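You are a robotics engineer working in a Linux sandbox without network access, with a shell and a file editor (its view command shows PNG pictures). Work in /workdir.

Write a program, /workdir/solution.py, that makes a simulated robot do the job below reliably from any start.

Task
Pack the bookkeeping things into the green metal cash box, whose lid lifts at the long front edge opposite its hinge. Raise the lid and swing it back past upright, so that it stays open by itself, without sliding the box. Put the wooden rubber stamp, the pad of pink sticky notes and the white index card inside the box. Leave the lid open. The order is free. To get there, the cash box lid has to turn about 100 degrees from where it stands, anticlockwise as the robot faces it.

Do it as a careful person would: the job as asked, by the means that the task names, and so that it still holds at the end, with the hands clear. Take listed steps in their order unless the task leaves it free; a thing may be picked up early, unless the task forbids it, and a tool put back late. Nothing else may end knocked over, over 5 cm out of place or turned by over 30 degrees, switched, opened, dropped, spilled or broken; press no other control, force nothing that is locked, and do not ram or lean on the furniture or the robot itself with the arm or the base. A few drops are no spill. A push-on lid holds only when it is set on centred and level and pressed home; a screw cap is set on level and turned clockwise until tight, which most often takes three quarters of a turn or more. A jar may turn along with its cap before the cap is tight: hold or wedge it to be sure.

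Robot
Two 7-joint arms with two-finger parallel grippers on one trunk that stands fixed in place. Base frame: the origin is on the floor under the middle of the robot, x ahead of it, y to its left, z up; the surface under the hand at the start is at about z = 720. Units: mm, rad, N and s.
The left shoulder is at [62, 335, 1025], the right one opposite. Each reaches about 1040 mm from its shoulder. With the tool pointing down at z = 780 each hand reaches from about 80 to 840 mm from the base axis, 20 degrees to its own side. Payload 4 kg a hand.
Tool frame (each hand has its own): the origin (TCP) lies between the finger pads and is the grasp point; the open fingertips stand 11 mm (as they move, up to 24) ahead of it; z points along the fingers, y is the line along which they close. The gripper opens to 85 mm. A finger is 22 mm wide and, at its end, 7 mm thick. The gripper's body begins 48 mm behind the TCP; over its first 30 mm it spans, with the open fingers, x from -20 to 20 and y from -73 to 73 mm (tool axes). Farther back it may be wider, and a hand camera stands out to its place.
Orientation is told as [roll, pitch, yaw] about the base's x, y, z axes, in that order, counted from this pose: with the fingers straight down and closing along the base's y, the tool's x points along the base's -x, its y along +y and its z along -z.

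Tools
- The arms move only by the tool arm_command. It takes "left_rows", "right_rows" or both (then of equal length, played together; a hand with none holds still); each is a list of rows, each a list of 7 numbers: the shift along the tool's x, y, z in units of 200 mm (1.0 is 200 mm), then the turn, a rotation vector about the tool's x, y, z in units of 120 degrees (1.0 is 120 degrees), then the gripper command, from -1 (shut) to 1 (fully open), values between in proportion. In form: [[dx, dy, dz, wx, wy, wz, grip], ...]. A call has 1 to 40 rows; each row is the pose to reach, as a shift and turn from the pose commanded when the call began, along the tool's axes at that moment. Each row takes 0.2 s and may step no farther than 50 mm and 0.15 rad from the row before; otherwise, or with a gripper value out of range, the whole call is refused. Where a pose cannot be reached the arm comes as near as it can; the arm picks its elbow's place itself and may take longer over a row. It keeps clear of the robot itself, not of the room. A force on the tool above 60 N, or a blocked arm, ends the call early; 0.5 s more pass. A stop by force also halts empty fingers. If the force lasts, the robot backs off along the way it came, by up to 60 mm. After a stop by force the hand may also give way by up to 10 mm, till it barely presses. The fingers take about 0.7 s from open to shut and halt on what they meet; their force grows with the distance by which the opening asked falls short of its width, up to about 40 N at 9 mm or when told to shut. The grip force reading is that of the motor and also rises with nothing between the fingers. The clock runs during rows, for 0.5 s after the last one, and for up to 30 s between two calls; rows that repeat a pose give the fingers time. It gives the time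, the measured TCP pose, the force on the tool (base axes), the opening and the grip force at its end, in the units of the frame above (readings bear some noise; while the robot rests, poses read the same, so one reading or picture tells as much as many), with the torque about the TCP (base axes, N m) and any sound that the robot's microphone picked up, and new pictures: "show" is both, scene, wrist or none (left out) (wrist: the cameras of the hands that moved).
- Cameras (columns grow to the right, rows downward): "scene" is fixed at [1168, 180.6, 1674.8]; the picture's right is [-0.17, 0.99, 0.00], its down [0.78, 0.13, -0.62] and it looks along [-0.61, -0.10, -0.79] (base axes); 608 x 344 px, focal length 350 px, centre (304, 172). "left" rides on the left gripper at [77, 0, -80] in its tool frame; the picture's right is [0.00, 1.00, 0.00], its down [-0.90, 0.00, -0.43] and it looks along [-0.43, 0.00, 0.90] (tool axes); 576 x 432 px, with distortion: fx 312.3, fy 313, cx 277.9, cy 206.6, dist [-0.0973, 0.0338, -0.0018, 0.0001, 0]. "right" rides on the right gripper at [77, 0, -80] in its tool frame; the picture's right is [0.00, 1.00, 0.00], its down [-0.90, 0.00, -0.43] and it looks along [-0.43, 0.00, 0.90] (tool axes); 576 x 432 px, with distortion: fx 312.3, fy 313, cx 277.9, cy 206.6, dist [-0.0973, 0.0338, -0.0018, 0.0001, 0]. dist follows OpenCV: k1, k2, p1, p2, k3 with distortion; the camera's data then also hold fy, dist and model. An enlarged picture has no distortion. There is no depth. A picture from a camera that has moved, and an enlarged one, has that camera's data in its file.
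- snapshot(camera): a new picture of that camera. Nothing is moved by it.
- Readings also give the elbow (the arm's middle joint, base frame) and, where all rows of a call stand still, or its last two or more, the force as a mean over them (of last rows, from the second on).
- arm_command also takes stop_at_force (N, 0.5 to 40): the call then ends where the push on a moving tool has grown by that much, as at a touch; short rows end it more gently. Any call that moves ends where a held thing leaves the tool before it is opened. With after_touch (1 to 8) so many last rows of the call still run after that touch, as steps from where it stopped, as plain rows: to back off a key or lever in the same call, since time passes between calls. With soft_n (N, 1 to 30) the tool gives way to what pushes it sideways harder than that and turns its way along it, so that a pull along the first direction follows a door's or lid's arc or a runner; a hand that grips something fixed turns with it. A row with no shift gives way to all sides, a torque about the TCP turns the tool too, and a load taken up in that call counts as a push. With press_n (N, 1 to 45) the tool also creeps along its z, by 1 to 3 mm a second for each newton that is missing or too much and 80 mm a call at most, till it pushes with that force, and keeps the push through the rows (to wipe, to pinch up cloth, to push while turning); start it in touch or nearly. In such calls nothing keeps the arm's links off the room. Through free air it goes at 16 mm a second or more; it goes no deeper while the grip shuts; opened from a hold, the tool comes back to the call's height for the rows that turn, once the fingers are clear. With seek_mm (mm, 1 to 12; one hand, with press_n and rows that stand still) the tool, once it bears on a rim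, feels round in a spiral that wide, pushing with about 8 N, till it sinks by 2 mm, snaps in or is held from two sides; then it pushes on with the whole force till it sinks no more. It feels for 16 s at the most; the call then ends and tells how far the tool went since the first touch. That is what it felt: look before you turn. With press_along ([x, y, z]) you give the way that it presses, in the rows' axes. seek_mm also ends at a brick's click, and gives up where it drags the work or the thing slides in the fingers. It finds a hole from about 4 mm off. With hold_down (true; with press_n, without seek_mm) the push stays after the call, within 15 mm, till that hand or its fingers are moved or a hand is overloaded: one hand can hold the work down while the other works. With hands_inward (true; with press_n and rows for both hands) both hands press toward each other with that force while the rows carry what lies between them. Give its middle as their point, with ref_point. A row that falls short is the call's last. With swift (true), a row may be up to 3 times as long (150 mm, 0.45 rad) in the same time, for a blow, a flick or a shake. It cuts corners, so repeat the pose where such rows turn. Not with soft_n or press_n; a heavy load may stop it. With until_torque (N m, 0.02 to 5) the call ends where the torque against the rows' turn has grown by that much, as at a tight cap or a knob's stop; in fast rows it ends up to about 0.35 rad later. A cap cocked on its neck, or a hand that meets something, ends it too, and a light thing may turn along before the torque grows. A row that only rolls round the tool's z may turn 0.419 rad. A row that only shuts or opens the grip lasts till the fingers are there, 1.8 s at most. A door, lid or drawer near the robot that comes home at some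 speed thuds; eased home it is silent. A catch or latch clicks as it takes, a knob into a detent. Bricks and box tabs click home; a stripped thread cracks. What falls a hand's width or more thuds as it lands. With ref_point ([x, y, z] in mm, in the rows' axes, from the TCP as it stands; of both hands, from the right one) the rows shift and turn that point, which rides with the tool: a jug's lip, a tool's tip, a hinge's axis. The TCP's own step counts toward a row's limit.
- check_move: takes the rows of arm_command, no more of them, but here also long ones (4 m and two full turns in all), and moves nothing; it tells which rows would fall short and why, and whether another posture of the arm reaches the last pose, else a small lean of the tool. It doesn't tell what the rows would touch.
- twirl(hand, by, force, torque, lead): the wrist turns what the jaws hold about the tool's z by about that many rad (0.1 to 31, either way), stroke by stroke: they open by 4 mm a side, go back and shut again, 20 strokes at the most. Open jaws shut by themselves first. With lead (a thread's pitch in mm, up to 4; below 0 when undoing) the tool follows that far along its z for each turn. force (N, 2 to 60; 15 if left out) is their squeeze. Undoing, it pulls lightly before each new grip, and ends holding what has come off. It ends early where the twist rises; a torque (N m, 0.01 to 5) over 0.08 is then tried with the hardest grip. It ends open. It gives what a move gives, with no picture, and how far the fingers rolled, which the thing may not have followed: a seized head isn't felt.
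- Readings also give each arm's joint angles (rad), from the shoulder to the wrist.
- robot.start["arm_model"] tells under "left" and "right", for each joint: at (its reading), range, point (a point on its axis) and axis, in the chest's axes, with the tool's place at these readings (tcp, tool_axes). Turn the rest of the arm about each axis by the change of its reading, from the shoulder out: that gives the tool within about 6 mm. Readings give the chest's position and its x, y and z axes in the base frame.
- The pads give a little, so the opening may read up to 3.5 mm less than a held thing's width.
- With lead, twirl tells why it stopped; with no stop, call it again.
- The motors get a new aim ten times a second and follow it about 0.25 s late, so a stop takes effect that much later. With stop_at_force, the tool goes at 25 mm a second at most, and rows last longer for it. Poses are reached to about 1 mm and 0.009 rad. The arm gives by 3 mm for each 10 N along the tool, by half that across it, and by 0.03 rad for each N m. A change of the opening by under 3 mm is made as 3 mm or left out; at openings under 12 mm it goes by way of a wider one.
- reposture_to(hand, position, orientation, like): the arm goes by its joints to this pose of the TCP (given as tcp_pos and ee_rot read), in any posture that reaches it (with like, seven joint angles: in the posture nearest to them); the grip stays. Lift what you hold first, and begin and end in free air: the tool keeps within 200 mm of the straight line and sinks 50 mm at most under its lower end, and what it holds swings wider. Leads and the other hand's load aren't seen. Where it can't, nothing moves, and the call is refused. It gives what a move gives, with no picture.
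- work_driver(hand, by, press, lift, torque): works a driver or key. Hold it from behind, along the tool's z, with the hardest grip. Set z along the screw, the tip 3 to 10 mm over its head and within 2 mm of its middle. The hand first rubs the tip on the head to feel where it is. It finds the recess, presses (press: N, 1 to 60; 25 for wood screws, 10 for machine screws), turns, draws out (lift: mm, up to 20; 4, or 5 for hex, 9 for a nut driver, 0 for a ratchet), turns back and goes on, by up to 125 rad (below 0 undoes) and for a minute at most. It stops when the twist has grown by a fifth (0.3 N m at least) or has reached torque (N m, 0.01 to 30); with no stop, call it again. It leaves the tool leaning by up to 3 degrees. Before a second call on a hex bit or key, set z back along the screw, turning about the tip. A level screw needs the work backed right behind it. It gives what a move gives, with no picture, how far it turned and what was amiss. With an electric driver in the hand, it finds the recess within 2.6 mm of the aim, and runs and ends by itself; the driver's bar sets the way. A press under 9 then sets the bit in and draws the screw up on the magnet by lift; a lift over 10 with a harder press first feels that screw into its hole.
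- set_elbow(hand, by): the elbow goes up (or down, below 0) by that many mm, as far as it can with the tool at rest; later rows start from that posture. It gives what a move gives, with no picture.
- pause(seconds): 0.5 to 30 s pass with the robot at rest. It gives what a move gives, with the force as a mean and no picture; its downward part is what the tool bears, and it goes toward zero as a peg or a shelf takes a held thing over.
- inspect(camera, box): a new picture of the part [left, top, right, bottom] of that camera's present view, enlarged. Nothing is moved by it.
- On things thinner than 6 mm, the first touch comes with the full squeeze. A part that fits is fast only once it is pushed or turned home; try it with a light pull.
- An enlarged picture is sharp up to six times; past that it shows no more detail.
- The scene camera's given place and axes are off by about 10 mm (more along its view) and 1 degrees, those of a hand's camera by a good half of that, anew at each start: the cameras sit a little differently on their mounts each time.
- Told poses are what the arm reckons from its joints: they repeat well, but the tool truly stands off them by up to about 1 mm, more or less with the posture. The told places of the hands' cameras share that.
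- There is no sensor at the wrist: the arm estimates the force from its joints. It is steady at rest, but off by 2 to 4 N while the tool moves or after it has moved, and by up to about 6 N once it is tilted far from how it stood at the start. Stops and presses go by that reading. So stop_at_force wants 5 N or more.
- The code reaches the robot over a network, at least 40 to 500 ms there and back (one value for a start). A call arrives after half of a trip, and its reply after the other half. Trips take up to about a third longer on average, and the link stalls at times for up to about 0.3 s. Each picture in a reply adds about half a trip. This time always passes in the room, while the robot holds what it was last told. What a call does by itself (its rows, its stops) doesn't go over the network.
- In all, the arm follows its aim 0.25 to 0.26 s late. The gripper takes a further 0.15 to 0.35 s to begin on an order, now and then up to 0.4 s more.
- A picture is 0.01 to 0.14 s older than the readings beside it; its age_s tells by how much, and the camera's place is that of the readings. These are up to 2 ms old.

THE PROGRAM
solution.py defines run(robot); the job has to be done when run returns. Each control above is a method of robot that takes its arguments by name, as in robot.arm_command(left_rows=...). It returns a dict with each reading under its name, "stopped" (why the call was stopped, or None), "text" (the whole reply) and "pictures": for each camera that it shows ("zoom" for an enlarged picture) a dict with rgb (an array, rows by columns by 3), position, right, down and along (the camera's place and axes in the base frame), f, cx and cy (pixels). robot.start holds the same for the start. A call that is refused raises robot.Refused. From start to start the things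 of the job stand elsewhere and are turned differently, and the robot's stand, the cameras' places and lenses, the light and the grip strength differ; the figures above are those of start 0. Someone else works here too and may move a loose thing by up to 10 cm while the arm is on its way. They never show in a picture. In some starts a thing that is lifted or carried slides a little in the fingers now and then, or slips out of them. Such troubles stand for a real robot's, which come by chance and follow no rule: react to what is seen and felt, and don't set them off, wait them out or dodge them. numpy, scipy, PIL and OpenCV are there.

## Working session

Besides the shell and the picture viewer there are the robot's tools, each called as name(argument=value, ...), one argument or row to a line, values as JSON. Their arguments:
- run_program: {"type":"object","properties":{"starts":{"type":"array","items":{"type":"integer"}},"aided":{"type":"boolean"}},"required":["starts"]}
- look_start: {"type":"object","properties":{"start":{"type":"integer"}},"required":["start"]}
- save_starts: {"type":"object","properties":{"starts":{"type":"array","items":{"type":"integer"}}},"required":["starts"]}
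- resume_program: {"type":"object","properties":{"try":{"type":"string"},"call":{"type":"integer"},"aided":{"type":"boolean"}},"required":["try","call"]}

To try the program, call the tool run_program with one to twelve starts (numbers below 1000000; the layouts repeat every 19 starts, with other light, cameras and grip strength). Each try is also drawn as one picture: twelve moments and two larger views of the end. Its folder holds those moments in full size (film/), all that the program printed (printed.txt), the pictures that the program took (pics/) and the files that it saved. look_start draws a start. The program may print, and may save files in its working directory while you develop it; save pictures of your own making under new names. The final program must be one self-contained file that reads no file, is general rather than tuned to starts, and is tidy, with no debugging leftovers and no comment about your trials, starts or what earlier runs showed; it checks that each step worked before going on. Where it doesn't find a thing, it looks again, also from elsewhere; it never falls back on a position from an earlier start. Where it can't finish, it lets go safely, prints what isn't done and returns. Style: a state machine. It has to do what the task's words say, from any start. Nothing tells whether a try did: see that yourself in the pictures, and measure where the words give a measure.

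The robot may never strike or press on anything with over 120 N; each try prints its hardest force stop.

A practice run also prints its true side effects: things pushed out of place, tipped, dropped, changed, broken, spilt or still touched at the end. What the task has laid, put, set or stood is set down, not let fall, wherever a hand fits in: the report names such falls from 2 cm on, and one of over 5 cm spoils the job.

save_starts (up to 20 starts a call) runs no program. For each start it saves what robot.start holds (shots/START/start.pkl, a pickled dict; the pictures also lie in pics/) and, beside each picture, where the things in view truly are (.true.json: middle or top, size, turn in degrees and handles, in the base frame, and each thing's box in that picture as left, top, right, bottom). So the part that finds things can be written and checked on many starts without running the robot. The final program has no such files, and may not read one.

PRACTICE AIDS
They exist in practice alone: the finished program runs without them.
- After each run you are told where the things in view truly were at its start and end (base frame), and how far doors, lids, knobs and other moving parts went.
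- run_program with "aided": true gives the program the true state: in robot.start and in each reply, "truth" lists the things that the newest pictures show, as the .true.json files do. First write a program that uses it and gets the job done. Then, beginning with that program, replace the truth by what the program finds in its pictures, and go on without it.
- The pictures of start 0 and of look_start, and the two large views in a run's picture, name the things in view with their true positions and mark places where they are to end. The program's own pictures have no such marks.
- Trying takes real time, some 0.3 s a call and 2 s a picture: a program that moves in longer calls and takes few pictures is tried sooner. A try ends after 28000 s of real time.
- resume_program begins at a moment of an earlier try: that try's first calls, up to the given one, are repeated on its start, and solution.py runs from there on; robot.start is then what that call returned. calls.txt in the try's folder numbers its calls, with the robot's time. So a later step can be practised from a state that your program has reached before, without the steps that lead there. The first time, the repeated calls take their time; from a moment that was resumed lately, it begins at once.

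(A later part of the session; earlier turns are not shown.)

```bash
cd /workdir; cat src/p3_arm.py src/p4_plans.py
```

```text
# ---------------------------------------------------------------- moving

WRIST_BACK, WRIST_REACH = 310.0, (270.0, 720.0)
LOWEST_TWIST = {"left": radians(-250), "right": radians(-110)}
TOUCH_FORCE = 7


class Trouble(Exception):
    """A step did not go as planned."""


class Arm:
    """One arm with its gripper and its camera."""

    def __init__(self, robot, side):
        self.robot, self.side, self.reading = robot, side, robot.start
        self.shoulder = np.add(robot.start["chest position"], robot.start["arm_model"][side]["point"][1])
        self.asked_opening = OPEN
        self.mount_error = None

    def read(self, name):
        return self.reading[f"{self.side}_{name}"]

    @property
    def pose(self):
        return Pose(self.read("tcp_pos"), Rotation.from_euler("xyz", self.read("ee_rot")).as_matrix() @ FINGERS_DOWN)

    def spare_reach(self, pose):
        distance = np.linalg.norm(pose.backed(WRIST_BACK).place - self.shoulder)
        return min(distance - WRIST_REACH[0], WRIST_REACH[1] - distance)

    def twist(self, pose):
        return swing_and_twist(pose.axes, LOWEST_TWIST[self.side])[1]

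    def blend(self, start, goal, share):
        """A pose between two others, with the wrist turned the way round that it can go."""
        swings, twists = zip(*(swing_and_twist(pose.axes, LOWEST_TWIST[self.side]) for pose in (start, goal)))
        place, swing, twist = (a + (b - a) * share for a, b in ((start.place, goal.place), swings, twists))
        return Pose(place, turned(swing) @ attitude(twist))

    def line(self, start, goal, step=40.0):
        quarters = [self.blend(start, goal, share) for share in np.linspace(0, 1, 5)]
        turn = sum(map(angle_between, quarters, quarters[1:]))
        count = int(max(np.linalg.norm(goal.place - start.place) / step, turn / 0.12)) + 1
        return [self.blend(start, goal, k / count) for k in range(1, count + 1)]

    def row(self, pose, opening):
        move = self.pose.inverse() * pose
        return np.r_[move.place / 200, turn_of(move.axes) / radians(120), 2 * opening / OPEN - 1].tolist()

    def reaches(self, poses):
        """Whether the robot expects the arm to get through poses from its present posture."""
        rows = [self.row(pose, OPEN) for pose in poses[::-1][::len(poses) // 40 + 1][::-1]]
        return "would fall short" not in self.robot.check_move(**{f"{self.side}_rows": rows})["text"]

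    def play(self, poses, openings=None, **options):
        """Runs through poses, a row each. Gives the reason if the arm stopped on the way."""
        waiting = list(zip(poses, itertools.repeat(self.asked_opening) if openings is None else openings))
        while waiting:
            rows = []
            for pose, opening in waiting[:40]:
                if rows and angle_between(self.pose, pose) > 2.6:
                    break
                rows.append(self.row(pose, opening))
                self.asked_opening = opening
            self.reading = self.robot.arm_command(**{f"{self.side}_rows": rows}, **options)
            if self.reading["stopped"]:
                return self.reading["stopped"]
            waiting = waiting[len(rows):]
        return None

    def miss(self, goal):
        return max(np.linalg.norm(goal.place - self.pose.place), 150 * angle_between(self.pose, goal))

    def follow(self, poses, openings=None):
        """Moves through free air and makes sure of arriving."""
        stopped = self.play(poses, openings)
        if not stopped and 1.5 < self.miss(poses[-1]) < 25:
            stopped = self.play(self.line(self.pose, poses[-1]))
        if stopped:
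            raise Trouble(f"the {self.side} arm stopped: {stopped}")
        if self.miss(poses[-1]) > 5:
            raise Trouble(f"the {self.side} arm fell short")

    def go(self, goal, step=40.0):
        self.follow(self.line(self.pose, goal, step))

    def feel(self, goal, step=4.0):
        """Creeps toward a pose. Tells whether something stopped the hand."""
        return bool(self.play(self.line(self.pose, goal, step), stop_at_force=TOUCH_FORCE))

    def open_to(self, opening):
        self.play([self.pose] * 3, [opening] * 3)

    def reposture(self, goal, posture):
        orientation = Rotation.from_matrix(goal.axes @ FINGERS_DOWN).as_euler("xyz")
        self.reading = self.robot.reposture_to(hand=self.side, position=goal.place.tolist(),
                                               orientation=orientation.tolist(), like=list(posture))

    def unflip_shoulder(self):
        """Of the two shoulder postures that give a pose, takes the one with room to swing toward the box."""
        first, second, third, *others = self.read("joint angles")
        if abs(first) > np.pi / 2:
            self.reposture(self.pose, [wrapped(first + np.pi), -second, wrapped(third + np.pi), *others])

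    def look(self):
        """A view from the hand. Until it has worked, the camera is first trued up on the open fingers."""
        picture = self.robot.snapshot(camera=self.side)["pictures"][self.side]
        opening = self.read("opening")
        if self.mount_error is None and opening > OPEN - 1:
            self.mount_error = fit_mount(picture, opening)
        return View(picture, np.zeros(6) if self.mount_error is None else self.mount_error, opening)


# ---------------------------------------------------------------- keeping clear

WALL_BLOCKS = [corners((side * 76, side * 84), (-125, 125), (0, BOX_RIM)) for side in (-1, 1)] \
    + [corners((-84, 84), (side * 117, side * 125), (0, BOX_RIM)) for side in (-1, 1)]
LID_BLOCKS = [corners((-91, 84), (-125, 125), (54, 83)), corners((-6, 6), (-52, 52), (83, 100))]
LID_STAYS = radians(92)


def hand_balls(opening):
    """The hand and its wrist as balls in the tool frame: rows of x, y, z and radius."""
    tip, half = fingertip(opening), opening / 2
    finger = [(x, half + 3.5, tip - back, 4) for x in (-7, 0, 7) for back in (4, 12)] \
        + [(x, half + 7, tip - back, 7) for x in (-5, 5) for back in (21, 32)] \
        + [(0, half + 16, tip - 52, 17), (0, half / 2 + 35, tip - 72, 19), (0, 54, -88, 20)]
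    body = [(0, 0, -90, 40), (-33, 0, -100, 22), (82, 0, -90, 33), (55, 25, -190, 28), (55, -25, -190, 28)] \
        + [(0, 0, z, 47) for z in range(-130, -320, -45)]
    return np.vstack([finger, np.multiply(finger, (1, -1, 1, 1)), body])


def thing_balls(name, pose):
    """Points all over a thing at a pose, as balls without a size."""
    points = np.vstack([corners(*(np.linspace(low, high, 2 + int((high - low) / 12))
                                  for low, high in zip(part.min(0), part.max(0)))) for part in SHAPES[name]])
    return np.c_[pose.out(points), np.zeros(len(points))]


def middle_of(name, pose):
    points = np.vstack(SHAPES[name])
    return pose.out((points.min(0) + points.max(0)) / 2)


@dataclass
class Scene:
    """What has been seen of the box, the table's edge and the things."""
    box: Pose = None
    lid_angle: float = 0.0
    edge: Pose = None
    things: dict = field(default_factory=dict)

    def without(self, name):
        return replace(self, things={other: pose for other, pose in self.things.items() if other != name})

    def in_box(self, point):
        return self.lid_angle > LID_STAYS and bool((np.abs(self.box.into(point)[:2]) < BOX_HALF - 12).all())

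    def ground(self, point):
        """The height at which things rest at a place."""
        return TABLE + BOX_FLOOR * self.in_box(point)

    def holds(self, name):
        """Whether a thing was last seen in the box."""
        return name in self.things and self.in_box(middle_of(name, self.things[name]))

    def room(self, balls, poses=(Pose((0, 0, 0), np.eye(3)),)):
        """The least gap between balls, carried through poses, and whatever stands on the table."""
        blocks = [(pose, part) for name, pose in self.things.items() if name != CARD for part in SHAPES[name]]
        if self.box is not None:
            blocks += [(self.box, part) for part in WALL_BLOCKS]
            blocks += [(lid_pose(self.box, self.lid_angle), part) for part in LID_BLOCKS]
        centres = np.stack([pose.out(balls[:, :3]) for pose in poses])
        least = np.inf
        for pose, part in blocks:
            local = pose.into(centres)
            gaps = np.maximum(part.min(0) - local, local - part.max(0))
            distances = np.linalg.norm(np.maximum(gaps, 0), axis=-1) + np.minimum(gaps.max(-1), 0)
            least = min(least, (distances - balls[:, 3]).min())
        return least

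    def inside_edge(self, points):
        return -self.edge.into(points)[..., 0]

    def ways(self, arm, goal):
        """Chains of poses from the hand to a goal: straight, round the lid's left end, and ever higher."""
        start = arm.pose
        yield [start, goal]
        bends = [[]]
        if self.box is not None:
            for aside, behind in itertools.product((195, 215, 240, 270), (215, 270)):
                front, back = self.box.out([(20, aside, 0), (behind, aside, 0)])
                bends += [[back], [back, front], [front, back], [front]]
        for lift, spots in itertools.product(range(0, 330, 20), bends):
            z = max(start.place[2], goal.place[2]) + lift
            places = np.array([at_height(place, z) for place in (start.place, *spots, goal.place)])
            covered = np.r_[0, np.cumsum(np.linalg.norm(np.diff(places, axis=0), axis=1) + 1)]
            yield [start, *(Pose(place, arm.blend(start, goal, share).axes)
                            for place, share in zip(places, covered / covered[-1])), goal]

    def route(self, arm, goal, balls, load=None):
        """Row poses of the first way to a goal that is free, within reach, and keeps a load over the table.

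        The load is a point in the tool frame. No margin is asked for that the two ends do not have.
        """
        def margins(poses):
            lowest = min((pose.out(balls[:, :3])[:, 2] - balls[:, 3]).min() for pose in poses)
            inside = np.inf if load is None else self.inside_edge(np.array([pose.out(load) for pose in poses])).min()
            return np.array([self.room(balls, poses), lowest - TABLE, min(map(arm.spare_reach, poses)), inside])

        needed = np.minimum((13, 8, 0, 60), margins([arm.pose, goal]) - 3)
        chains = (chain for chain in self.ways(arm, goal) if (margins(chain) >= needed).all())
        routes = ([pose for leg in zip(chain, chain[1:]) for pose in arm.line(*leg, 30)] for chain in chains)
        for poses in itertools.islice((poses for poses in routes if (margins(poses) >= needed).all()), 0, 60, 4):
            if arm.reaches(poses):
                return poses
        raise Trouble(f"there is no free way for the {arm.side} hand")
# ---------------------------------------------------------------- planning

CLOSE_LOOK, WIDE_LOOK = 130.0, 260.0
GRIP_WIDTH = {PAD: 2 * PAD_HALF, STAMP: 2 * KNOB_RADIUS, CARD: 2.0}
WIDE_OPENING = {PAD: OPEN, STAMP: 60.0, CARD: 70.0}
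SLOTS = {PAD: (-10, 20), STAMP: (-10, 88)}
OVER_TABLE, OVER_RIM = 16.0, BOX_RIM + 14
DRAG_OPENING, PINCH_OPENING = 16.0, 30.0
CARD_INSIDE_EDGE, PINCH_RUN = 12.0, 80.0
CARRY_TILT = radians(62)


def strain(arm, scene, balls, poses):
    """What it costs that poses come near to things or to the end of the reach; infinite if too near."""
    reach = min(map(arm.spare_reach, poses))
    room = scene.room(balls, poses) if reach > 0 else 0
    return max(0, 18 - room) * 1.5 + max(0, 15 - reach) / 2 if room > 3 else np.inf


def twisting(arm, pose):
    """What it costs to twist an upright left hand to a pose; infinite beyond the wrist's range."""
    twist = arm.twist(pose)
    within = radians(-150) < twist - bearing(pose.backed(WRIST_BACK).place - arm.shoulder) < radians(100)
    return 1.5 * abs(twist - arm.twist(arm.pose)) if within else np.inf


def ranked(options):
    """Those of (cost, choice) that are possible, the cheapest first."""
    return sorted((option for option in options if option[0] < np.inf), key=lambda option: option[0])


def cheapest(options, what, allowed=lambda choice: True):
    for _, choice in ranked(options):
        if allowed(choice):
            return choice
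    raise Trouble(f"there is no room to {what}")


def viewpoints(arm, scene, spot, distance):
    """Poses from which the left hand's camera sees a spot."""
    away = bearing(spot - arm.shoulder)
    camera = CAMERA_MOUNT.place
    sight = [(*(camera + ((0, 0, distance) - camera) * share), 8) for share in np.linspace(0.2, 0.65, 7)]
    balls = np.vstack([hand_balls(OPEN), sight])
    for twist, lean in itertools.product(radians(np.arange(-135, 91, 45)), radians([0, 12, 24, 36])):
        pose = Pose(spot, attitude(away + twist, lean, away)).backed(distance)
        slant = 1 + (pose.axes @ CAMERA_MOUNT.axes)[2, 2]
        yield strain(arm, scene, balls, [pose]) + twisting(arm, pose) + 30 * slant, pose


def grasps(arm, scene, name):
    """Poses in which the left hand closes on the pad's sides or on the stamp's knob."""
    thing, others = scene.things[name], scene.without(name)
    tip = fingertip(GRIP_WIDTH[name])
    if name == PAD:
        point, twists = thing.place, yaw_of(thing) + radians(np.arange(0, 360, 90))
    elif thing.axes[2, 2] > 0.9:
        point, twists = thing.out((0, 0, KNOB_HEIGHT)), radians(np.arange(0, 360, 22.5))
    else:
        point, twists = thing.out((0, 0, KNOB_HEIGHT - 6)), bearing(thing.axes[:, 2]) + radians([0, 180])
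    for twist, lean in itertools.product(twists, radians([0, -12, 12, -24, 24, -36, 36])):
        pose = Pose(point, attitude(twist, lean, twist)).backed(tip - 8 if name == PAD else 6)
        lowest = pose.out([(-11, 0, tip), (11, 0, tip)])[:, 2].min()
        pose = pose.shifted(UP * max(0, scene.ground(point) + 1.2 - lowest))
        way_in = [pose.backed(distance) for distance in (0, 30, 60, 90)]
        yield strain(arm, others, hand_balls(WIDE_OPENING[name]), way_in) + twisting(arm, pose) + 30 * abs(lean), pose


def best_set_down(arm, scene, name, grip, spots, limit=np.inf):
    """(cost, pose) in which the left hand sets a thing down as it rested before, at one of (cost, spot, yaws)."""
    rested, others = scene.things[name], scene.without(name)
    balls = np.vstack([hand_balls(WIDE_OPENING[name]), thing_balls(name, grip)])
    best = (np.inf, None)
    for cost, spot, yaws in sorted(spots, key=lambda option: option[0]):
        if cost >= min(limit, best[0]):
            break
        for yaw in yaws:
            thing = Pose((0, 0, 0), yawed(yaw - yaw_of(rested)) @ rested.axes)
            place = spot - level(middle_of(name, thing)) + UP * (rested.place[2] - scene.ground(rested.place))
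            pose = thing.shifted(place) * grip.inverse()
            if twisting(arm, pose) < np.inf:
                way_down = [pose.shifted(UP * z) for z in (0, 22, 45, OVER_RIM)]
                best = min(best, (cost + strain(arm, others, balls, way_down), pose), key=lambda option: option[0])
    return best


def best_grasp(arm, scene, name, spots):
    """The grasp that costs least together with setting the thing down."""
    least, choice = np.inf, None
    for cost, pose in ranked(grasps(arm, scene, name)):
        if cost < least - 2:
            cost += best_set_down(arm, scene, name, pose.inverse() * scene.things[name], spots, least - cost)[0]
            if cost < least:
                least, choice = cost, pose
    return cheapest([(least, choice)], f"take the {name} and set it down")


def porches(arm, scene, name, grip, hover):
    """Low poses beside the box's left end, from which a thing rises to cross the rim to a pose over the box."""
    balls = np.vstack([hand_balls(GRIP_WIDTH[name]), thing_balls(name, grip)])
    axes = hover.axes
    if name == CARD:
        axes = turned(scene.box.axes[:, 0] * (CARRY_TILT - np.arcsin(-axes[2, 2]))) @ axes
    height = OVER_TABLE - (thing_balls(name, grip)[:, :3] @ axes[2]).min()
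    for x, y in itertools.product((0, 20, 40), range(160, 260, 10)):
        pose = Pose(scene.box.out((x, y, height)), axes)
        yield strain(arm, scene.without(name), balls, [pose, pose.shifted(OVER_RIM * UP)]) + y / 5 + x / 20, pose


def box_spots(scene, name):
    yaws = yaw_of(scene.box) + radians(np.arange(0, 360, 90))
    return [(np.hypot(*np.subtract((x, y), SLOTS[name])) / 4, scene.box.out((x, y, BOX_FLOOR)), yaws)
            for x, y in itertools.product(range(-50, 51, 10), range(-80, 101, 10))]


def parking_spots(scene, view):
    """Bare places on the table that the lid leaves free, best off the ways of the card and to the box."""
    opened = replace(scene, lid_angle=LID_OPEN)
    for x, y in itertools.product(range(-20, 400, 20), range(0, 300, 20)):
        spot = scene.box.out((x, y, 0))
        space = min(opened.room(np.array([[*spot + z * UP, 0] for z in (30, 200)])), scene.inside_edge(spot) + 10)
        if space > 75 and is_bare(view, spot, 52):
            from_card = scene.box.into(scene.things[CARD].place)[:2] - (x, y) if CARD in scene.things else (np.inf, 0)
            near_card = max(0, 170 - np.hypot(from_card[0], max(0, from_card[1])))
            yield max(0, 110 - space) / 3 + y / 40 + near_card / 3, spot, radians(np.arange(0, 360, 45))


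def hinders_lid(arm, scene, name):
    """Whether the open lid would touch a thing or be in the way of taking it."""
    if name not in scene.things:
        return False
    opened = replace(scene, lid_angle=LID_OPEN)
    now, then = (min(cost for cost, _ in grasps(arm, case, name)) for case in (scene, opened))
    return then > now + 8 or replace(opened, things={}).room(thing_balls(name, scene.things[name])) < 12


def lid_hand(box, angle, radius, height, pitch, opening, lean):
    """The right hand with its lower fingertip at a radius and a height in the lid's own frame."""
    lid = lid_pose(box, angle)
    axes = lid.axes @ turned([0, pitch, 0]) @ np.array([[0, 0, 1], [1, 0, 0], [0, 1, 0]]) @ turned([0, lean, 0])
    return Pose(lid.out(HINGE + (-radius, 0, height)) - axes @ (0, -opening / 2, fingertip(opening)), axes)


def lid_stroke(box, radius):
    """Poses and openings that lift the tab on the lower finger, then lead the lid between both fingers."""
    for degrees in range(0, 100, 3):
        opening = np.interp(degrees, (50, 65, 85), (70, 56, 42))
        yield lid_hand(box, radians(degrees), np.interp(degrees, (42, 63), (radius, 147)),
                       np.interp(degrees, (0, 42, 63, 80, 100), (0, -1, -12, -4, 0)),
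                       radians(np.interp(degrees, (0, 30, 60, 100), (15, 25, 25, -12))),
                       opening, radians(np.interp(degrees, (50, 100), (12, 0)))), opening
    for opening in np.linspace(42, 80, 10):
        yield lid_hand(box, radians(99), 147, 0, radians(-12), opening, 0), opening


def card_strokes(arm, scene, longest):
    """Pairs of poses between which the fingertips, resting on the card, draw it toward the table's edge."""
    card, outward = scene.things[CARD].place, scene.edge.axes[:, 0]
    length = np.clip(scene.inside_edge(card) - CARD_INSIDE_EDGE, 0, longest)
    away = bearing(card - arm.shoulder)
    for lean in radians([8, 16, 24, 32, 40]):
        axes = attitude(away, lean, away)
        start = Pose(card - 18 * outward - axes @ (-11, 0, fingertip(DRAG_OPENING)) + 1.5 * UP, axes)
        poses = [start.shifted(outward * run + UP * z) for run in np.linspace(0, length, 5) for z in (0, 60)]
        yield strain(arm, scene, hand_balls(DRAG_OPENING), poses) + 10 * lean, (start, poses[-2])


def hinders_card(arm, scene, name):
    """Whether a thing on the table stands in the way of the card or of the hand that draws it."""
    if name not in scene.things or scene.holds(name):
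        return False
    card, only = scene.things[CARD], Scene(things={name: scene.things[name]})
    runs = np.linspace(0, scene.inside_edge(card.place), 12)
    way = [Pose(scene.edge.axes[:, 0] * run + 4 * UP, np.eye(3)) for run in runs]
    with_it, clear = (min(cost for cost, _ in card_strokes(arm, case, np.inf)) for case in (scene, scene.without(name)))
    return only.room(thing_balls(CARD, card), way) < 8 or with_it > clear + 12


def card_pinches(arm, scene):
    """Level poses beside the table in which the fingers close on the faces of the overhanging card."""
    card, edge = scene.things[CARD], scene.edge
    tip = fingertip(0)
    pad = corners(np.linspace(-10, 10, 6), (0,), tip - np.linspace(1.5, 31.5, 11))
    for slant, offset in itertools.product(radians(np.arange(-45, 36, 5)), range(-50, 51, 4)):
        toward = yaw_of(edge) + np.pi + slant
        tips = edge.out((9 + 11 * abs(np.sin(slant)), edge.into(card.place)[1] + offset, 2))
        pose = Pose(tips, attitude(toward - np.pi / 2, np.pi / 2, toward)).backed(tip)
        covered = (np.abs(card.into(pose.out(pad))[:, :2]) < CARD_HALF - 1).all(1).mean()
        askew = abs(wrapped(toward - yaw_of(card), np.pi / 2))
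        crosswise = abs(np.sin(toward - yaw_of(card)))
        from_trunk = np.linalg.norm(level(pose.backed(PINCH_RUN + WRIST_BACK).place - arm.shoulder))
        reach = min(arm.spare_reach(pose), arm.spare_reach(pose.backed(PINCH_RUN)), from_trunk - 170)
        if covered > 0.25 and askew < radians(33) and reach > 0:
            yield 40 * max(0, 0.7 - covered) + 20 * askew + 6 * abs(slant) + 4 * crosswise \
                + abs(pose.into(card.place)[0]) / 5 + max(0, 80 - reach) / 10, pose


def card_lay_downs(arm, scene, grip):
    """Poses and openings that stand the card's far edge on the box's floor and let its near edge down."""
    box, tip = scene.box, fingertip(0)
    holding = np.vstack([hand_balls(0), thing_balls(CARD, grip)])
    for quarter, x, tilt, rest in itertools.product(range(4), (0, 10, 20), radians([38, 44, 50]), (14, 24)):
        half = CARD_HALF[1 - quarter % 2]
        flat = box * Pose((x, half - 105, BOX_FLOOR + 3), yawed(quarter * np.pi / 2)) * grip.inverse()
        askew = np.arccos(np.clip(-flat.axes[:, 2] @ box.axes[:, 1], -1, 1))
        if askew > radians(50):
            continue
        far_edge = box.out((0, -105, BOX_FLOOR + 3))
        touch = Pose(far_edge, turned(box.axes[:, 0] * tilt)) * flat.shifted(-far_edge)
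        lower = np.sign(-touch.axes[2, 1])
        first = touch.out((0, 0, tip))
        last = box.out((box.into(first)[0], 2 * half - 95, BOX_FLOOR + rest))
        steps = []
        for share in np.linspace(0, 1, 13):
            opening = WIDE_OPENING[CARD] * share
            tips = first + (last - first) * share
            steps.append((Pose(tips - touch.axes @ (0, lower * opening / 2, fingertip(opening)), touch.axes), opening))
        cost = strain(arm, scene, holding, [touch.shifted(UP * z) for z in (0, 30, OVER_RIM)]) \
            + max(strain(arm, scene, hand_balls(opening), [pose]) for pose, opening in steps[3::3])
        yield cost + 20 * askew + 15 * tilt + x / 10 + rest / 2, steps
```

```bash
cd /workdir; cat src/p5_job.py; cat src/dev.py; cat build.sh ed.py lg.py rv.py
```

```text
# ---------------------------------------------------------------- the job

ORDER = (PAD, CARD, STAMP)
MOST_TRIES = 6
SWEEP = [(520, 60), (700, 160), (800, 320), (720, -60), (880, 120), (420, -60)]
UPRIGHT_POSTURE = (0.3, 0.4, 0.2, 1.55, -0.1, 1.25, 1.5)
LEVEL_POSTURE = (-0.7, 0.9, 0.2, 1.85, 1.5, -1.7, 1.15)


class Packer:
    """The state machine. Each state does one step, checks it, and gives the next state."""

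    def __init__(self, robot):
        self.robot = robot
        self.left, self.right = Arm(robot, "left"), Arm(robot, "right")
        self.scene = Scene()
        self.tries = Counter()
        self.thing = None
        self.grip = None
        self.parking = None
        self.fallen = set()
        self.hand_is_level = False

    def run(self):
        state = self.choose
        while state:
            try:
                state = state()
            except (Trouble, self.robot.Refused) as trouble:
                print(f"{state.__name__}: {trouble}")
                state = self.recover if self.may_try("recover", 5 * MOST_TRIES) else self.report

    # ---- states

    def choose(self):
        scene = self.scene
        self.parking = None
        if scene.box is None:
            return self.find_box if self.may_try("box") else self.report
        if scene.edge is None:
            return self.survey if self.may_try("survey") else self.report
        if scene.lid_angle < LID_STAYS:
            for self.thing in (STAMP, PAD):
                if hinders_lid(self.left, scene, self.thing) and self.may_try(("park", self.thing)):
                    return self.find_parking
            return self.open_lid if self.may_try("lid") else self.finish
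        for self.thing in ORDER:
            if not self.is_packed(self.thing) and self.may_try(self.thing):
                return self.locate
        return self.review if self.may_try("review", 3) else self.finish

    def find_box(self):
        """Finds the box from afar, then measures it from right above."""
        right, scene = self.right, self.scene
        for arm in (self.left, right):
            arm.unflip_shoulder()
        rough = next(filter(None, map(see_box, self.views_for_box())), None)
        if rough is None:
            raise Trouble("the box was not found")
        box = rough[0]
        right.go(Pose(box.out((0, 0, 300)), attitude(yaw_of(box) + radians(170))))
        seen = see_box(right.look())
        if seen is None:
            raise Trouble("the box is not where it seemed to be")
        scene.box, scene.lid_angle = seen
        self.watch_box()
        return self.choose

    def survey(self):
        """Finds the things that may be in the lid's way, and the table's edge."""
        scene = self.scene
        spot = scene.box.out((190, 110, 0))
        self.travel(self.left, Pose(spot + UP * (140 + 30 * self.tries["survey"]), attitude(yaw_of(scene.box) + np.pi)))
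        view = self.left.look()
        for name in (PAD, STAMP):
            seen = see_thing(view, name, spot, 400)
            if seen:
                scene.things[name] = seen[0]
            else:
                self.find(name)
        rough = see_table_edge(view, spot) or see_table_edge(self.scene_view(), spot)
        if rough is not None:
            spot = rough.out((0, -150, 0))
            scene.edge = see_table_edge(self.look_at(spot, WIDE_LOOK), spot)
        if scene.edge is None:
            raise Trouble("the table's edge was not found")
        return self.choose

    def find_parking(self):
        scene = self.scene
        if CARD not in scene.things:
            self.find(CARD)
        for spot in scene.box.out([(300, 130, 0), (40, 215, 0)]):
            view = self.look_at(spot, WIDE_LOOK)
            self.parking = (self.parking or []) + list(parking_spots(scene.without(self.thing), view))
        if not self.parking:
            raise Trouble(f"there is no bare place for the {self.thing}")
        return self.locate

    def open_lid(self):
        right, scene = self.right, self.scene
        self.travel(self.left, self.resting_pose())
        self.travel(right, Pose(scene.box.out((-80, 0, 135)), attitude(yaw_of(scene.box) + np.pi / 2)))
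        quality, box, _ = track_box(right.look(), scene.box, 0.0)
        if quality < 0.4:
            self.travel(right, self.watching_pose())
            scene.box = None
            raise Trouble("the box has moved")
        scene.box = box
        radius = 172.5 - wrapped(1.5 * (self.tries["lid"] - 1), 9)
        before, under = (lid_hand(box, 0, r, -12, radians(15), 70, radians(12)) for r in (200, radius))
        right.go(right.pose.shifted(60 * UP))
        right.open_to(70)
        right.go(before.shifted(150 * UP))
        right.go(before)
        right.go(under, 8)
        stopped = right.play(*zip(*lid_stroke(box, radius)))
        right.play(right.line(right.pose, right.pose.backed(52)))
        scene.lid_angle = LID_OPEN
        if stopped:
            raise Trouble(f"the lid did not follow: {stopped}")
        self.watch_box()
        return self.choose

    def locate(self):
        if not self.find(self.thing):
            raise Trouble(f"the {self.thing} was not found")
        if self.is_packed(self.thing):
            return self.choose
        return self.slide_card if self.thing == CARD else self.grasp

    def grasp(self):
        """Closes in on the pad or the stamp, looking again on the way, and lifts it."""
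        left, scene, name = self.left, self.scene, self.thing
        goal = best_grasp(left, scene, name, self.spots())
        for distance in (90,) if scene.holds(name) else (90, 45):
            before = scene.things[name]
            self.travel(left, goal.backed(distance))
            seen = see_thing(self.masked(left.look(), name), name, before.place, 100, scene.ground(before.place))
            if not seen or np.linalg.norm(seen[0].place - before.place) > 15:
                raise Trouble(f"the {name} is not where it was")
            scene.things[name] = seen[0]
            goal = cheapest(((angle_between(goal, pose), pose) for _, pose in ranked(grasps(left, scene, name))),
                            f"take the {name}")
        left.open_to(WIDE_OPENING[name])
        left.go(goal.backed(min(distance, 70) - 15))
        if left.feel(goal):
            raise Trouble(f"a finger met something beside the {name}")
        left.open_to(0)
        if not self.still_holds():
            raise Trouble(f"the fingers did not close on the {name}")
        self.grip = goal.inverse() * scene.things[name]
        left.go(left.pose.shifted(OVER_TABLE * UP), 8)
        return self.set_down

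    def set_down(self):
        """Lowers the pad or the stamp till it rests, in the box or on a parking spot, and lets go."""
        left, scene, name = self.left, self.scene, self.thing
        goal = cheapest([best_set_down(left, scene, name, self.grip, self.spots())], f"set the {name} down")
        if self.parking or scene.in_box(left.pose.place):
            self.travel(left, goal.shifted(OVER_TABLE * UP))
        else:
            self.carry_to_box(goal.shifted(OVER_RIM * UP))
        if not left.feel(goal.shifted(12 * UP), 5):
            left.feel(goal.shifted(-10 * UP), 2)
        self.check_hold()
        if left.pose.place[2] - goal.place[2] > 25:
            raise Trouble(f"the {name} met something on its way down")
        scene.things[name] = goal * self.grip
        self.grip = None
        self.fallen.discard(name)
        left.open_to(WIDE_OPENING[name])
        left.go(left.pose.shifted(OVER_RIM * UP), 20)
        return self.check

    def slide_card(self):
        """Draws the card under the fingertips, stroke by stroke, till nearly half of it overhangs."""
        left, scene = self.left, self.scene
        for name in (STAMP, PAD):
            if hinders_card(left, scene, name) and self.may_try(("park", name)):
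                self.thing = name
                return self.find_parking
        for _ in range(10):
            if scene.inside_edge(scene.things[CARD].place) < CARD_INSIDE_EDGE + 4:
                return self.pinch_card
            start, end = cheapest(card_strokes(left, scene, 110), "slide the card")
            self.travel(left, start.shifted(50 * UP))
            if not self.see_card_stays():
                raise Trouble("the card is not where it was")
            left.open_to(DRAG_OPENING)
            left.go(start.shifted(8 * UP))
            if not left.feel(start.shifted(-16 * UP), 2):
                raise Trouble("the fingers did not touch the card")
            end = Pose(at_height(end.place, left.pose.place[2]), end.axes)
            left.play(left.line(left.pose, end, 3), press_n=14, press_along=(-UP @ end.axes).tolist())
            left.play(left.line(left.pose, left.pose.shifted(50 * UP), 10))
            scene.things[CARD] = scene.things[CARD].shifted(0.9 * level(end.place - start.place))
            if not self.find(CARD):
                raise Trouble("the card is lost from sight")
        raise Trouble("the card does not slide to the edge")

    def pinch_card(self):
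        """Takes the overhanging card by its faces and brings it in over the table."""
        def way_in(pose):
            return [pose.backed(PINCH_RUN).shifted(120 * UP), pose.backed(PINCH_RUN), pose]

        left, scene = self.left, self.scene
        self.level_hand()
        goal = cheapest(card_pinches(left, scene), "take the card", lambda pose: left.reaches(way_in(pose)))
        left.open_to(PINCH_OPENING)
        for pose in way_in(goal)[:2]:
            left.go(pose)
        met_something = left.feel(goal)
        if not met_something:
            left.open_to(0)
        if not self.still_holds():
            left.open_to(PINCH_OPENING)
            for pose in way_in(goal)[1::-1]:
                left.go(pose, 20)
            raise Trouble("a finger met something beside the card" if met_something else "the fingers missed the card")
        self.grip = left.pose.inverse() * scene.things[CARD]
        left.go(goal.shifted(22 * UP), 8)
        tilted = turned(-goal.axes[:, 0] * radians(25)) @ goal.axes
        left.go(Pose(goal.place + 80 * UP - 60 * scene.edge.axes[:, 0], tilted), 20)
        return self.lay_card

    def lay_card(self):
        """Stands the card's far edge on the box's floor and lets its near edge down on the lower finger."""
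        left, scene = self.left, self.scene
        touch = cheapest(card_lay_downs(left, scene, self.grip), "lay the card down")[0][0]
        self.carry_to_box(touch.shifted(OVER_RIM * UP))
        view = self.right.look()
        view.hide([left.pose.out(part) for part in finger_shape(0)], 4)
        seen = track_held_card(view, left.pose * self.grip)
        if seen is not None:
            self.grip = left.pose.inverse() * seen
        steps = cheapest(card_lay_downs(left, scene, self.grip), "lay the card down")
        touch = steps[0][0]
        left.go(touch.shifted(OVER_RIM * UP))
        left.feel(touch, 5)
        self.check_hold()
        if left.pose.place[2] - touch.place[2] > 15:
            raise Trouble("the card met something on its way down")
        laid = scene.box.into((touch * self.grip).place)
        scene.things[CARD] = Pose(scene.box.out((*laid[:2], BOX_FLOOR)), scene.box.axes)
        self.grip = None
        left.follow(*zip(*steps))
        left.go(left.pose.backed(25).shifted(10 * UP), 10)
        left.go(left.pose.shifted(OVER_RIM * UP), 20)
        self.stand_hand_up()
        return self.check

    def check(self):
        if not self.find(self.thing):
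            raise Trouble(f"the {self.thing} is not where it was left")
        return self.choose

    def review(self):
        """Looks once more at all that should be in the box, and at the lid."""
        for name in ORDER:
            if self.scene.holds(name):
                self.find(name)
        self.travel(self.left, self.resting_pose())
        self.watch_box()
        return self.choose if self.undone() else self.finish

    def recover(self):
        """Backs off from a step that failed. What is still held is put down; else the work is chosen anew."""
        left, scene, name = self.left, self.scene, self.thing
        left.reading = self.right.reading = self.robot.pause(seconds=1)
        if self.grip is not None and self.still_holds():
            if not self.may_try(("put", name), 3):
                return self.put_back
            left.play(left.line(left.pose, left.pose.shifted(30 * UP), 15))
            self.watch_box()
            return self.lay_card if name == CARD else self.set_down
        slipped = self.grip is not None
        if slipped:
            scene.things[name] = flat_pose((*middle_of(name, left.pose * self.grip)[:2], 0), TABLE)
            self.fallen.add(name)
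            self.grip = None
        if left.pose.place[2] < TABLE + 130:
            if left.read("opening") > DRAG_OPENING + 5 and name != CARD:
                left.open_to(WIDE_OPENING[name])
            left.play(left.line(left.pose, left.pose.shifted(90 * UP), 20))
        self.stand_hand_up()
        if scene.box is not None:
            self.watch_box()
        return self.check if slipped else self.choose

    def put_back(self):
        """Sets what cannot be packed down where it was taken from."""
        left, scene, name = self.left, self.scene, self.thing
        goal = scene.things[name] * self.grip.inverse()
        self.travel(left, goal.shifted(OVER_RIM * UP))
        left.feel(goal)
        self.grip = None
        left.open_to(PINCH_OPENING if name == CARD else WIDE_OPENING[name])
        left.go(left.pose.backed(PINCH_RUN), 20)
        self.stand_hand_up()
        return self.choose

    def finish(self):
        self.travel(self.left, self.resting_pose())
        self.travel(self.right, self.watching_pose())
        return self.report

    def report(self):
        if self.grip is not None:
            self.left.feel(self.left.pose.shifted(-300 * UP), 5)
            self.left.open_to(WIDE_OPENING[self.thing])
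            self.left.play(self.left.line(self.left.pose, self.left.pose.shifted(OVER_RIM * UP)))
        undone = self.undone()
        print("Not done: " + "; ".join(undone) if undone else "The lid is open and all three things are in the box.")
        return None

    # ---- keeping track

    def may_try(self, what, most=MOST_TRIES):
        self.tries[what] += 1
        return self.tries[what] <= most

    def is_packed(self, name):
        """A thing that fell into the box is still to be set in its place, if the fingers can take it there."""
        return self.scene.holds(name) and (name == CARD or name not in self.fallen)

    def undone(self):
        lid = ["the lid is not open"] if self.scene.lid_angle < LID_STAYS else []
        return lid + [f"the {name} was not seen in the box" for name in ORDER if not self.scene.holds(name)]

    def spots(self):
        return self.parking or box_spots(self.scene, self.thing)

    def still_holds(self):
        opening = self.left.read("opening")
        return opening > 1 and abs(opening - GRIP_WIDTH[self.thing]) < 8

    def check_hold(self):
        if not self.still_holds():
            raise Trouble(f"the {self.thing} has slipped out")

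    # ---- getting about

    def watching_pose(self):
        toward = yaw_of(self.scene.box) + radians(35)
        return Pose(self.scene.box.place - 280 * heading(toward) + 250 * UP, attitude(toward, radians(68), toward))

    def resting_pose(self):
        return Pose(self.left.shoulder + (440, -70, -20), attitude(radians(-90)))

    def travel(self, arm, goal):
        """Takes a hand to a pose, clear of all that is known: with what it holds, or else opening on the way."""
        name = self.thing
        if arm is self.left and self.grip is not None:
            balls = np.vstack([hand_balls(GRIP_WIDTH[name]), thing_balls(name, self.grip)])
            arm.follow(self.scene.without(name).route(arm, goal, balls, middle_of(name, self.grip)))
            self.check_hold()
        elif arm.miss(goal) > 3 or arm.asked_opening != OPEN:
            poses = self.scene.route(arm, goal, hand_balls(OPEN))
            poses += poses[-1:] * (0 if arm.asked_opening == OPEN else 3)
            arm.follow(poses, [OPEN] * len(poses))

    def carry_to_box(self, hover):
        """Carries a thing low over the table to the box's left end, and only there lifts it over the rim."""
        left, scene = self.left, self.scene
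        if not scene.in_box(left.pose.place):
            for _, porch in ranked(porches(left, scene, self.thing, self.grip, hover))[:1]:
                self.travel(left, porch)
        if self.watch_box():
            raise Trouble("the box has moved")
        self.travel(left, hover)

    def level_hand(self):
        """Brings the left arm into the posture in which its fingers lie level and point at the table."""
        toward = radians(-45)
        self.travel(self.left, self.resting_pose())
        self.left.reposture(Pose(self.left.shoulder + (540, 95, -25), attitude(toward - np.pi / 2, np.pi / 2, toward)),
                            LEVEL_POSTURE)
        self.hand_is_level = True

    def stand_hand_up(self):
        """Brings a level left hand back into the arm's upright posture, high beside the table."""
        if self.hand_is_level:
            left, rest = self.left, self.resting_pose()
            self.travel(left, Pose(rest.place + (100, 0, 0), left.pose.axes))
            left.reposture(rest, UPRIGHT_POSTURE)
            self.hand_is_level = False

    # ---- looking

    def scene_view(self):
        return View(self.robot.snapshot(camera="scene")["pictures"]["scene"])

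    def views_for_box(self):
        yield self.right.look()
        yield self.scene_view()
        yield self.left.look()
        for spot in ((480, -200), (600, -350), (600, -50)):
            self.right.go(Pose(at_height(spot, TABLE + 330), attitude(np.pi)))
            yield self.right.look()

    def watch_box(self):
        """Measures the box and its lid from where the right hand waits. Tells whether they have changed."""
        scene = self.scene
        self.travel(self.right, self.watching_pose())
        view = self.right.look()
        view.hide([self.left.pose.out(corners((-50, 115), (-75, 75), (25, -320)))])
        quality, box, lid_angle = max((track_box(view, scene.box, angle) for angle in (0.0, LID_OPEN)),
                                      key=lambda fit: fit[0])
        if quality < 0.33:
            box, lid_angle = see_box(view) or (scene.box, scene.lid_angle)
        moved, swung = np.linalg.norm(box.place - scene.box.place) > 10, abs(lid_angle - scene.lid_angle) > 0.5
        scene.box, scene.lid_angle = box if moved else scene.box, lid_angle
        return moved or swung

    def look_at(self, spot, distance):
        self.travel(self.left, cheapest(viewpoints(self.left, self.scene, spot, distance), "look"))
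        return self.left.look()

    def masked(self, view, name):
        """The view without the parts in which the lid or another thing may cover a thing."""
        scene = self.scene
        lid = lid_pose(scene.box, scene.lid_angle)
        view.hide([lid.out(part) for part in LID_SHAPE])
        view.hide([pose.out(part) for other, pose in scene.things.items() for part in SHAPES[other]
                   if other != name and (name == CARD or other == STAMP)])
        return view

    def see_card_stays(self):
        card = self.scene.things[CARD]
        seen = see_thing(self.masked(self.left.look(), CARD), CARD, card.place, 30)
        return bool(seen) and np.linalg.norm(seen[0].place - card.place) < 10

    def guesses(self, name):
        """Places where a thing may be: where it was, what the scene camera shows, and what wider looks show."""
        scene = self.scene
        last = scene.things.pop(name, None)
        wide = [at_height(spot, TABLE) for spot in SWEEP]
        if scene.lid_angle > LID_STAYS:
            wide.insert(0, scene.box.place)
        if last is not None:
            yield last.place
            wide.insert(0, last.place)
        for pose in see_thing(self.scene_view(), name, at_height((680, 130), TABLE), 330)[:2]:
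            yield pose.place
        for spot in wide:
            view = self.look_at(spot, WIDE_LOOK)
            seen = see_thing(view, name, spot, 220)[:2] or filter(None, [see_colour_in_box(view, name, scene.box)])
            for pose in seen:
                yield pose.place

    def find(self, name):
        """Tries each guess with a close look, and notes the thing's pose. Tells whether it was found."""
        scene = self.scene
        for guess in self.guesses(name):
            for _ in range(2):
                spot = at_height(guess, TABLE + (40 if name == STAMP else 0))
                view = self.masked(self.look_at(spot, CLOSE_LOOK), name)
                seen = see_thing(view, name, guess, 110, scene.ground(guess))
                if not seen or np.linalg.norm(level(seen[0].place - guess)) < 50:
                    break
                guess = seen[0].place
            pose = seen[0] if seen else see_colour_in_box(view, name, scene.box)
            if pose is not None:
                scene.things[name] = pose
                if name == CARD and not scene.holds(CARD):
                    self.refine_edge(view, pose.place)
                return True
        return False

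    def refine_edge(self, view, near):
        """Takes the table's edge from the view that showed the card, so that both share their errors."""
        edge = see_table_edge(view, near)
        if edge is not None and abs(self.scene.inside_edge(edge.place)) < 12 \
                and abs(wrapped(yaw_of(edge) - yaw_of(self.scene.edge))) < radians(3):
            self.scene.edge = edge


def run(robot):
    Packer(robot).run()


# ======== development harness
import time as _time, traceback as _tb, pickle as _pk
np.set_printoptions(precision=1, suppress=True, linewidth=220)
_log = None
def LOG(*a):
    print(*a, file=_log, flush=True)
class _Spy:
    def __init__(s, r):
        s.r = r; s.start = r.start; s.Refused = r.Refused; s.n = 0; s.truth = {}
    def __getattr__(s, name):
        def call(**kw):
            s.n += 1
            try: o = getattr(s.r, name)(**kw)
            except s.r.Refused as e:
                LOG(f'  #{s.n} {name} REFUSED {e}'); raise
            for t in o.get('truth') or []: s.truth[t['name']] = t
            if name == 'snapshot':
                LOG(f'  #{s.n} snap {kw["camera"]}', [(t['name'][:10], t['centre'], t.get('yaw', t.get('now')), t.get('tilt')) for t in o.get('truth') or [] if 'centre' in t and t['name'][:4] in ('cash', 'inde', 'rubb', 'stic')])
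                _pk.dump(dict(pic={k: v for k, v in o['pictures'][kw['camera']].items() if k != 'rgb'}, P=_state(), w=None if kw['camera'] == 'scene' else getattr(_P, kw['camera']).read('opening')), open(f'v{s.n:03d}.pkl', 'wb'))
                return o
            if name == 'check_move':
                if 'would fall short' in o['text']: LOG(f'  #{s.n} check stop', o['text'][:260].replace('\n', ' '))
                return o
            h = kw.get('hand') or ('right' if 'right_rows' in kw else 'left')
            extra = [x[:160] for x in o['text'].split('\n') if x and not x.startswith(('left', 'right', 'time', 'chest', 'stopped'))]
            LOG(f'  #{s.n} {name[:4]} {h[0]} n={len(kw.get(h + "_rows", []))}', *[k[:7] for k in kw if k in ('stop_at_force', 'press_n')], 't', o['time'], o[h + '_tcp_pos'], 'F', o[h + '_contact_force'], 'w', o[h + '_opening'], o[h + '_grasp_force'], 'q', np.round(o[h + '_joint angles'], 2).tolist(), o['stopped'] or '', extra or '')
            return o
        return call
def _pp(p): return None if p is None else (p.place, p.axes)
def _state():
    s = _P.scene
    return dict(box=_pp(s.box), lid=s.lid_angle, edge=_pp(s.edge), things={k: _pp(v) for k, v in s.things.items()}, mount={'left': _P.left.mount_error, 'right': _P.right.mount_error}, left=_pp(_P.left.pose), grip=_pp(_P.grip), thing=_P.thing)
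def _show(p): return None if p is None else np.r_[p.place, np.degrees(yaw_of(p))]
def _wrap_state(name):
    f = getattr(Packer, name)
    def g(self):
        s = self.scene
        LOG('STATE', name, self.thing, '| box', _show(s.box), round(np.degrees(s.lid_angle), 1), 'edge', _show(s.edge), {k[:6]: _show(v) for k, v in s.things.items()})
        try: return f(self)
        except Trouble as e:
            LOG('TROUBLE', name, e); raise
    g.__name__ = name
    setattr(Packer, name, g)
for _n in 'find_box survey find_parking open_lid locate grasp set_down slide_card pinch_card lay_card check review recover put_back finish report'.split(): _wrap_state(_n)
def _wrap_see(name):
    f = globals()[name]
    def g(*a, **k):
        r = f(*a, **k)
        if name == 'fit_mount': out = None if r is None else np.r_[r[:3], np.degrees(r[3:])]
        elif name in ('see_card', 'see_solid'): out = [(round(float(q), 2), _show(p), round(float(p.axes[2, 2]), 1)) for q, p in r]
        elif name == 'track_box': out = (round(float(r[0]), 2), _show(r[1]), round(float(np.degrees(r[2])), 1))
        elif name == 'track_held_card': out = None if r is None else _show(a[1].inverse() * r)
        else: out = _show(r)
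        LOG('     ', name, a[1] if name in ('see_solid', 'see_colour_in_box') else '', out)
        return r
    globals()[name] = g
for _n in 'fit_mount see_card see_solid track_box see_table_edge track_held_card see_colour_in_box'.split(): _wrap_see(_n)
def run(robot):
    global _log, _P
    _log = open('log.txt', 'w')
    _P = Packer(_Spy(robot))
    try: _P.run()
    except Exception:
        LOG(_tb.format_exc()); raise
    LOG('END cpu', _time.process_time(), dict(_P.tries))
#!/bin/sh
cd /workdir
python3 - "$@" <<'PY'
import sys
parts=[open(f'src/{n}.py').read().strip('\n') for n in('p1_base','p2_vision','p3_arm','p4_plans','p5_job')]
s='\n\n\n'.join(parts)+'\n'
open('final.py','w').write(s)
if 'dev' in sys.argv: s+=open('src/dev.py').read()
open('solution.py','w').write(s)
PY
python3 -m py_compile solution.py && wc -l solution.py
V,A,P,J,B,D='src/p2_vision.py','src/p3_arm.py','src/p4_plans.py','src/p5_job.py','src/p1_base.py','src/dev.py'
def sub(f,a,b):
    s=open(f).read(); assert s.count(a)==1,(f,s.count(a),a); open(f,'w').write(s.replace(a,b))
import sys,re
run,s=sys.argv[1:3]; a=int(sys.argv[3]) if len(sys.argv)>3 else 0; b=int(sys.argv[4]) if len(sys.argv)>4 else 99999
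mode=sys.argv[5] if len(sys.argv)>5 else ''
n=0; last={}; lastS={}
for l in open(f'/workdir/runs/{run}_start{s}/log.txt'):
    l=re.sub(r'array\((\[.*?\])\)',r'\1',l.rstrip()); l=re.sub(r'\s+',' ',l).replace('[ ','[').replace(', ',',').replace(' ,',',').replace('.0,',',').replace('.0]',']').replace('. ',' ').replace('.,',',')
    for x,y in(('cash box l','lid'),('rubber stamp','stamp'),('rubber sta','stamp'),('sticky notes','pad'),('sticky not','pad'),('index card','card'),('cash box','box'),("'",''),('; the commanded pose is now the measured one','')): l=l.replace(x,y)
    m=re.match(r' #(\d+) (\w+)',l)
    if m:
        n=int(m[1])
        if m[2]=='snap':
            items=re.findall(r'\((\w+),(.*?)\)',l); l=l[:l.index('[')] if '[' in l else l
            for k,v in items:
                if last.get(k)!=v: l+=f' T:{k} {v}'; last[k]=v
        else:
            if 'q' not in mode: l=re.sub(r' q \[.*?\]','',l)
            l=re.sub(r' t [\d.]+','',l)
            if 's' in mode and 'stop' not in l: continue
    if l.startswith('STATE') and 'v' not in mode: l=l.split('|')[0]
    if a<=n<=b: print(l[:240])
import glob,os,pickle,time,sys
exec(''.join(open(f'/workdir/src/{n}.py').read()+'\n' for n in('p1_base','p2_vision','p3_arm','p4_plans')))
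from pm import mont,lab
np.set_printoptions(precision=1,suppress=True,linewidth=220)
def snaps(run,s):
    d=f'/workdir/runs/{run}_start{s}'
    pk=sorted(glob.glob(d+'/v*.pkl'),key=lambda f:int(os.path.basename(f)[1:-4])); pn=sorted((f for f in glob.glob(d+'/pics/*.png') if not os.path.basename(f).startswith('000')),key=lambda f:int(os.path.basename(f).split('_')[0]))
    return {int(os.path.basename(a)[1:-4]):(a,b) for a,b in zip(pk,pn)}
def load_view(run,s,n):
    a,b=snaps(run,s)[n]; d=pickle.load(open(a,'rb')); d['pic']['rgb']=cv2.imread(b)[...,::-1].copy(); cam=b.split('_')[-1][:-4]
    P=d['P']; f=lambda p:None if p is None else Pose(*p)
    sc=Scene(f(P['box']),P['lid'],f(P['edge']),{k:f(v) for k,v in P['things'].items()})
    e=P['mount'].get(cam); v=View(d['pic'],np.zeros(6) if e is None else e,d['w']); v.d=d; v.cam=cam
    return v,sc
def draw(v,parts,im=None,col=(255,0,0)):
    im=v.rgb.copy() if im is None else im
    w,n=outline(v,parts)
    for p in w@v.pixels(np.vstack(parts)): cv2.circle(im,tuple(np.round(p).astype(int).tolist()),1,col,-1)
    return im
if __name__=='__main__' and sys.argv[0].endswith('rv.py'):
    cols=int(sys.argv[1]); ims=[]
    for a in sys.argv[2:]:
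        run,s,ns=a.split(':')
        for n in ns.split(','): ims.append(lab(load_view(run,s,int(n))[0].rgb,f'{s}#{n}'))
    mont(ims,cols,'a',min(1,1800/cols/576))
```

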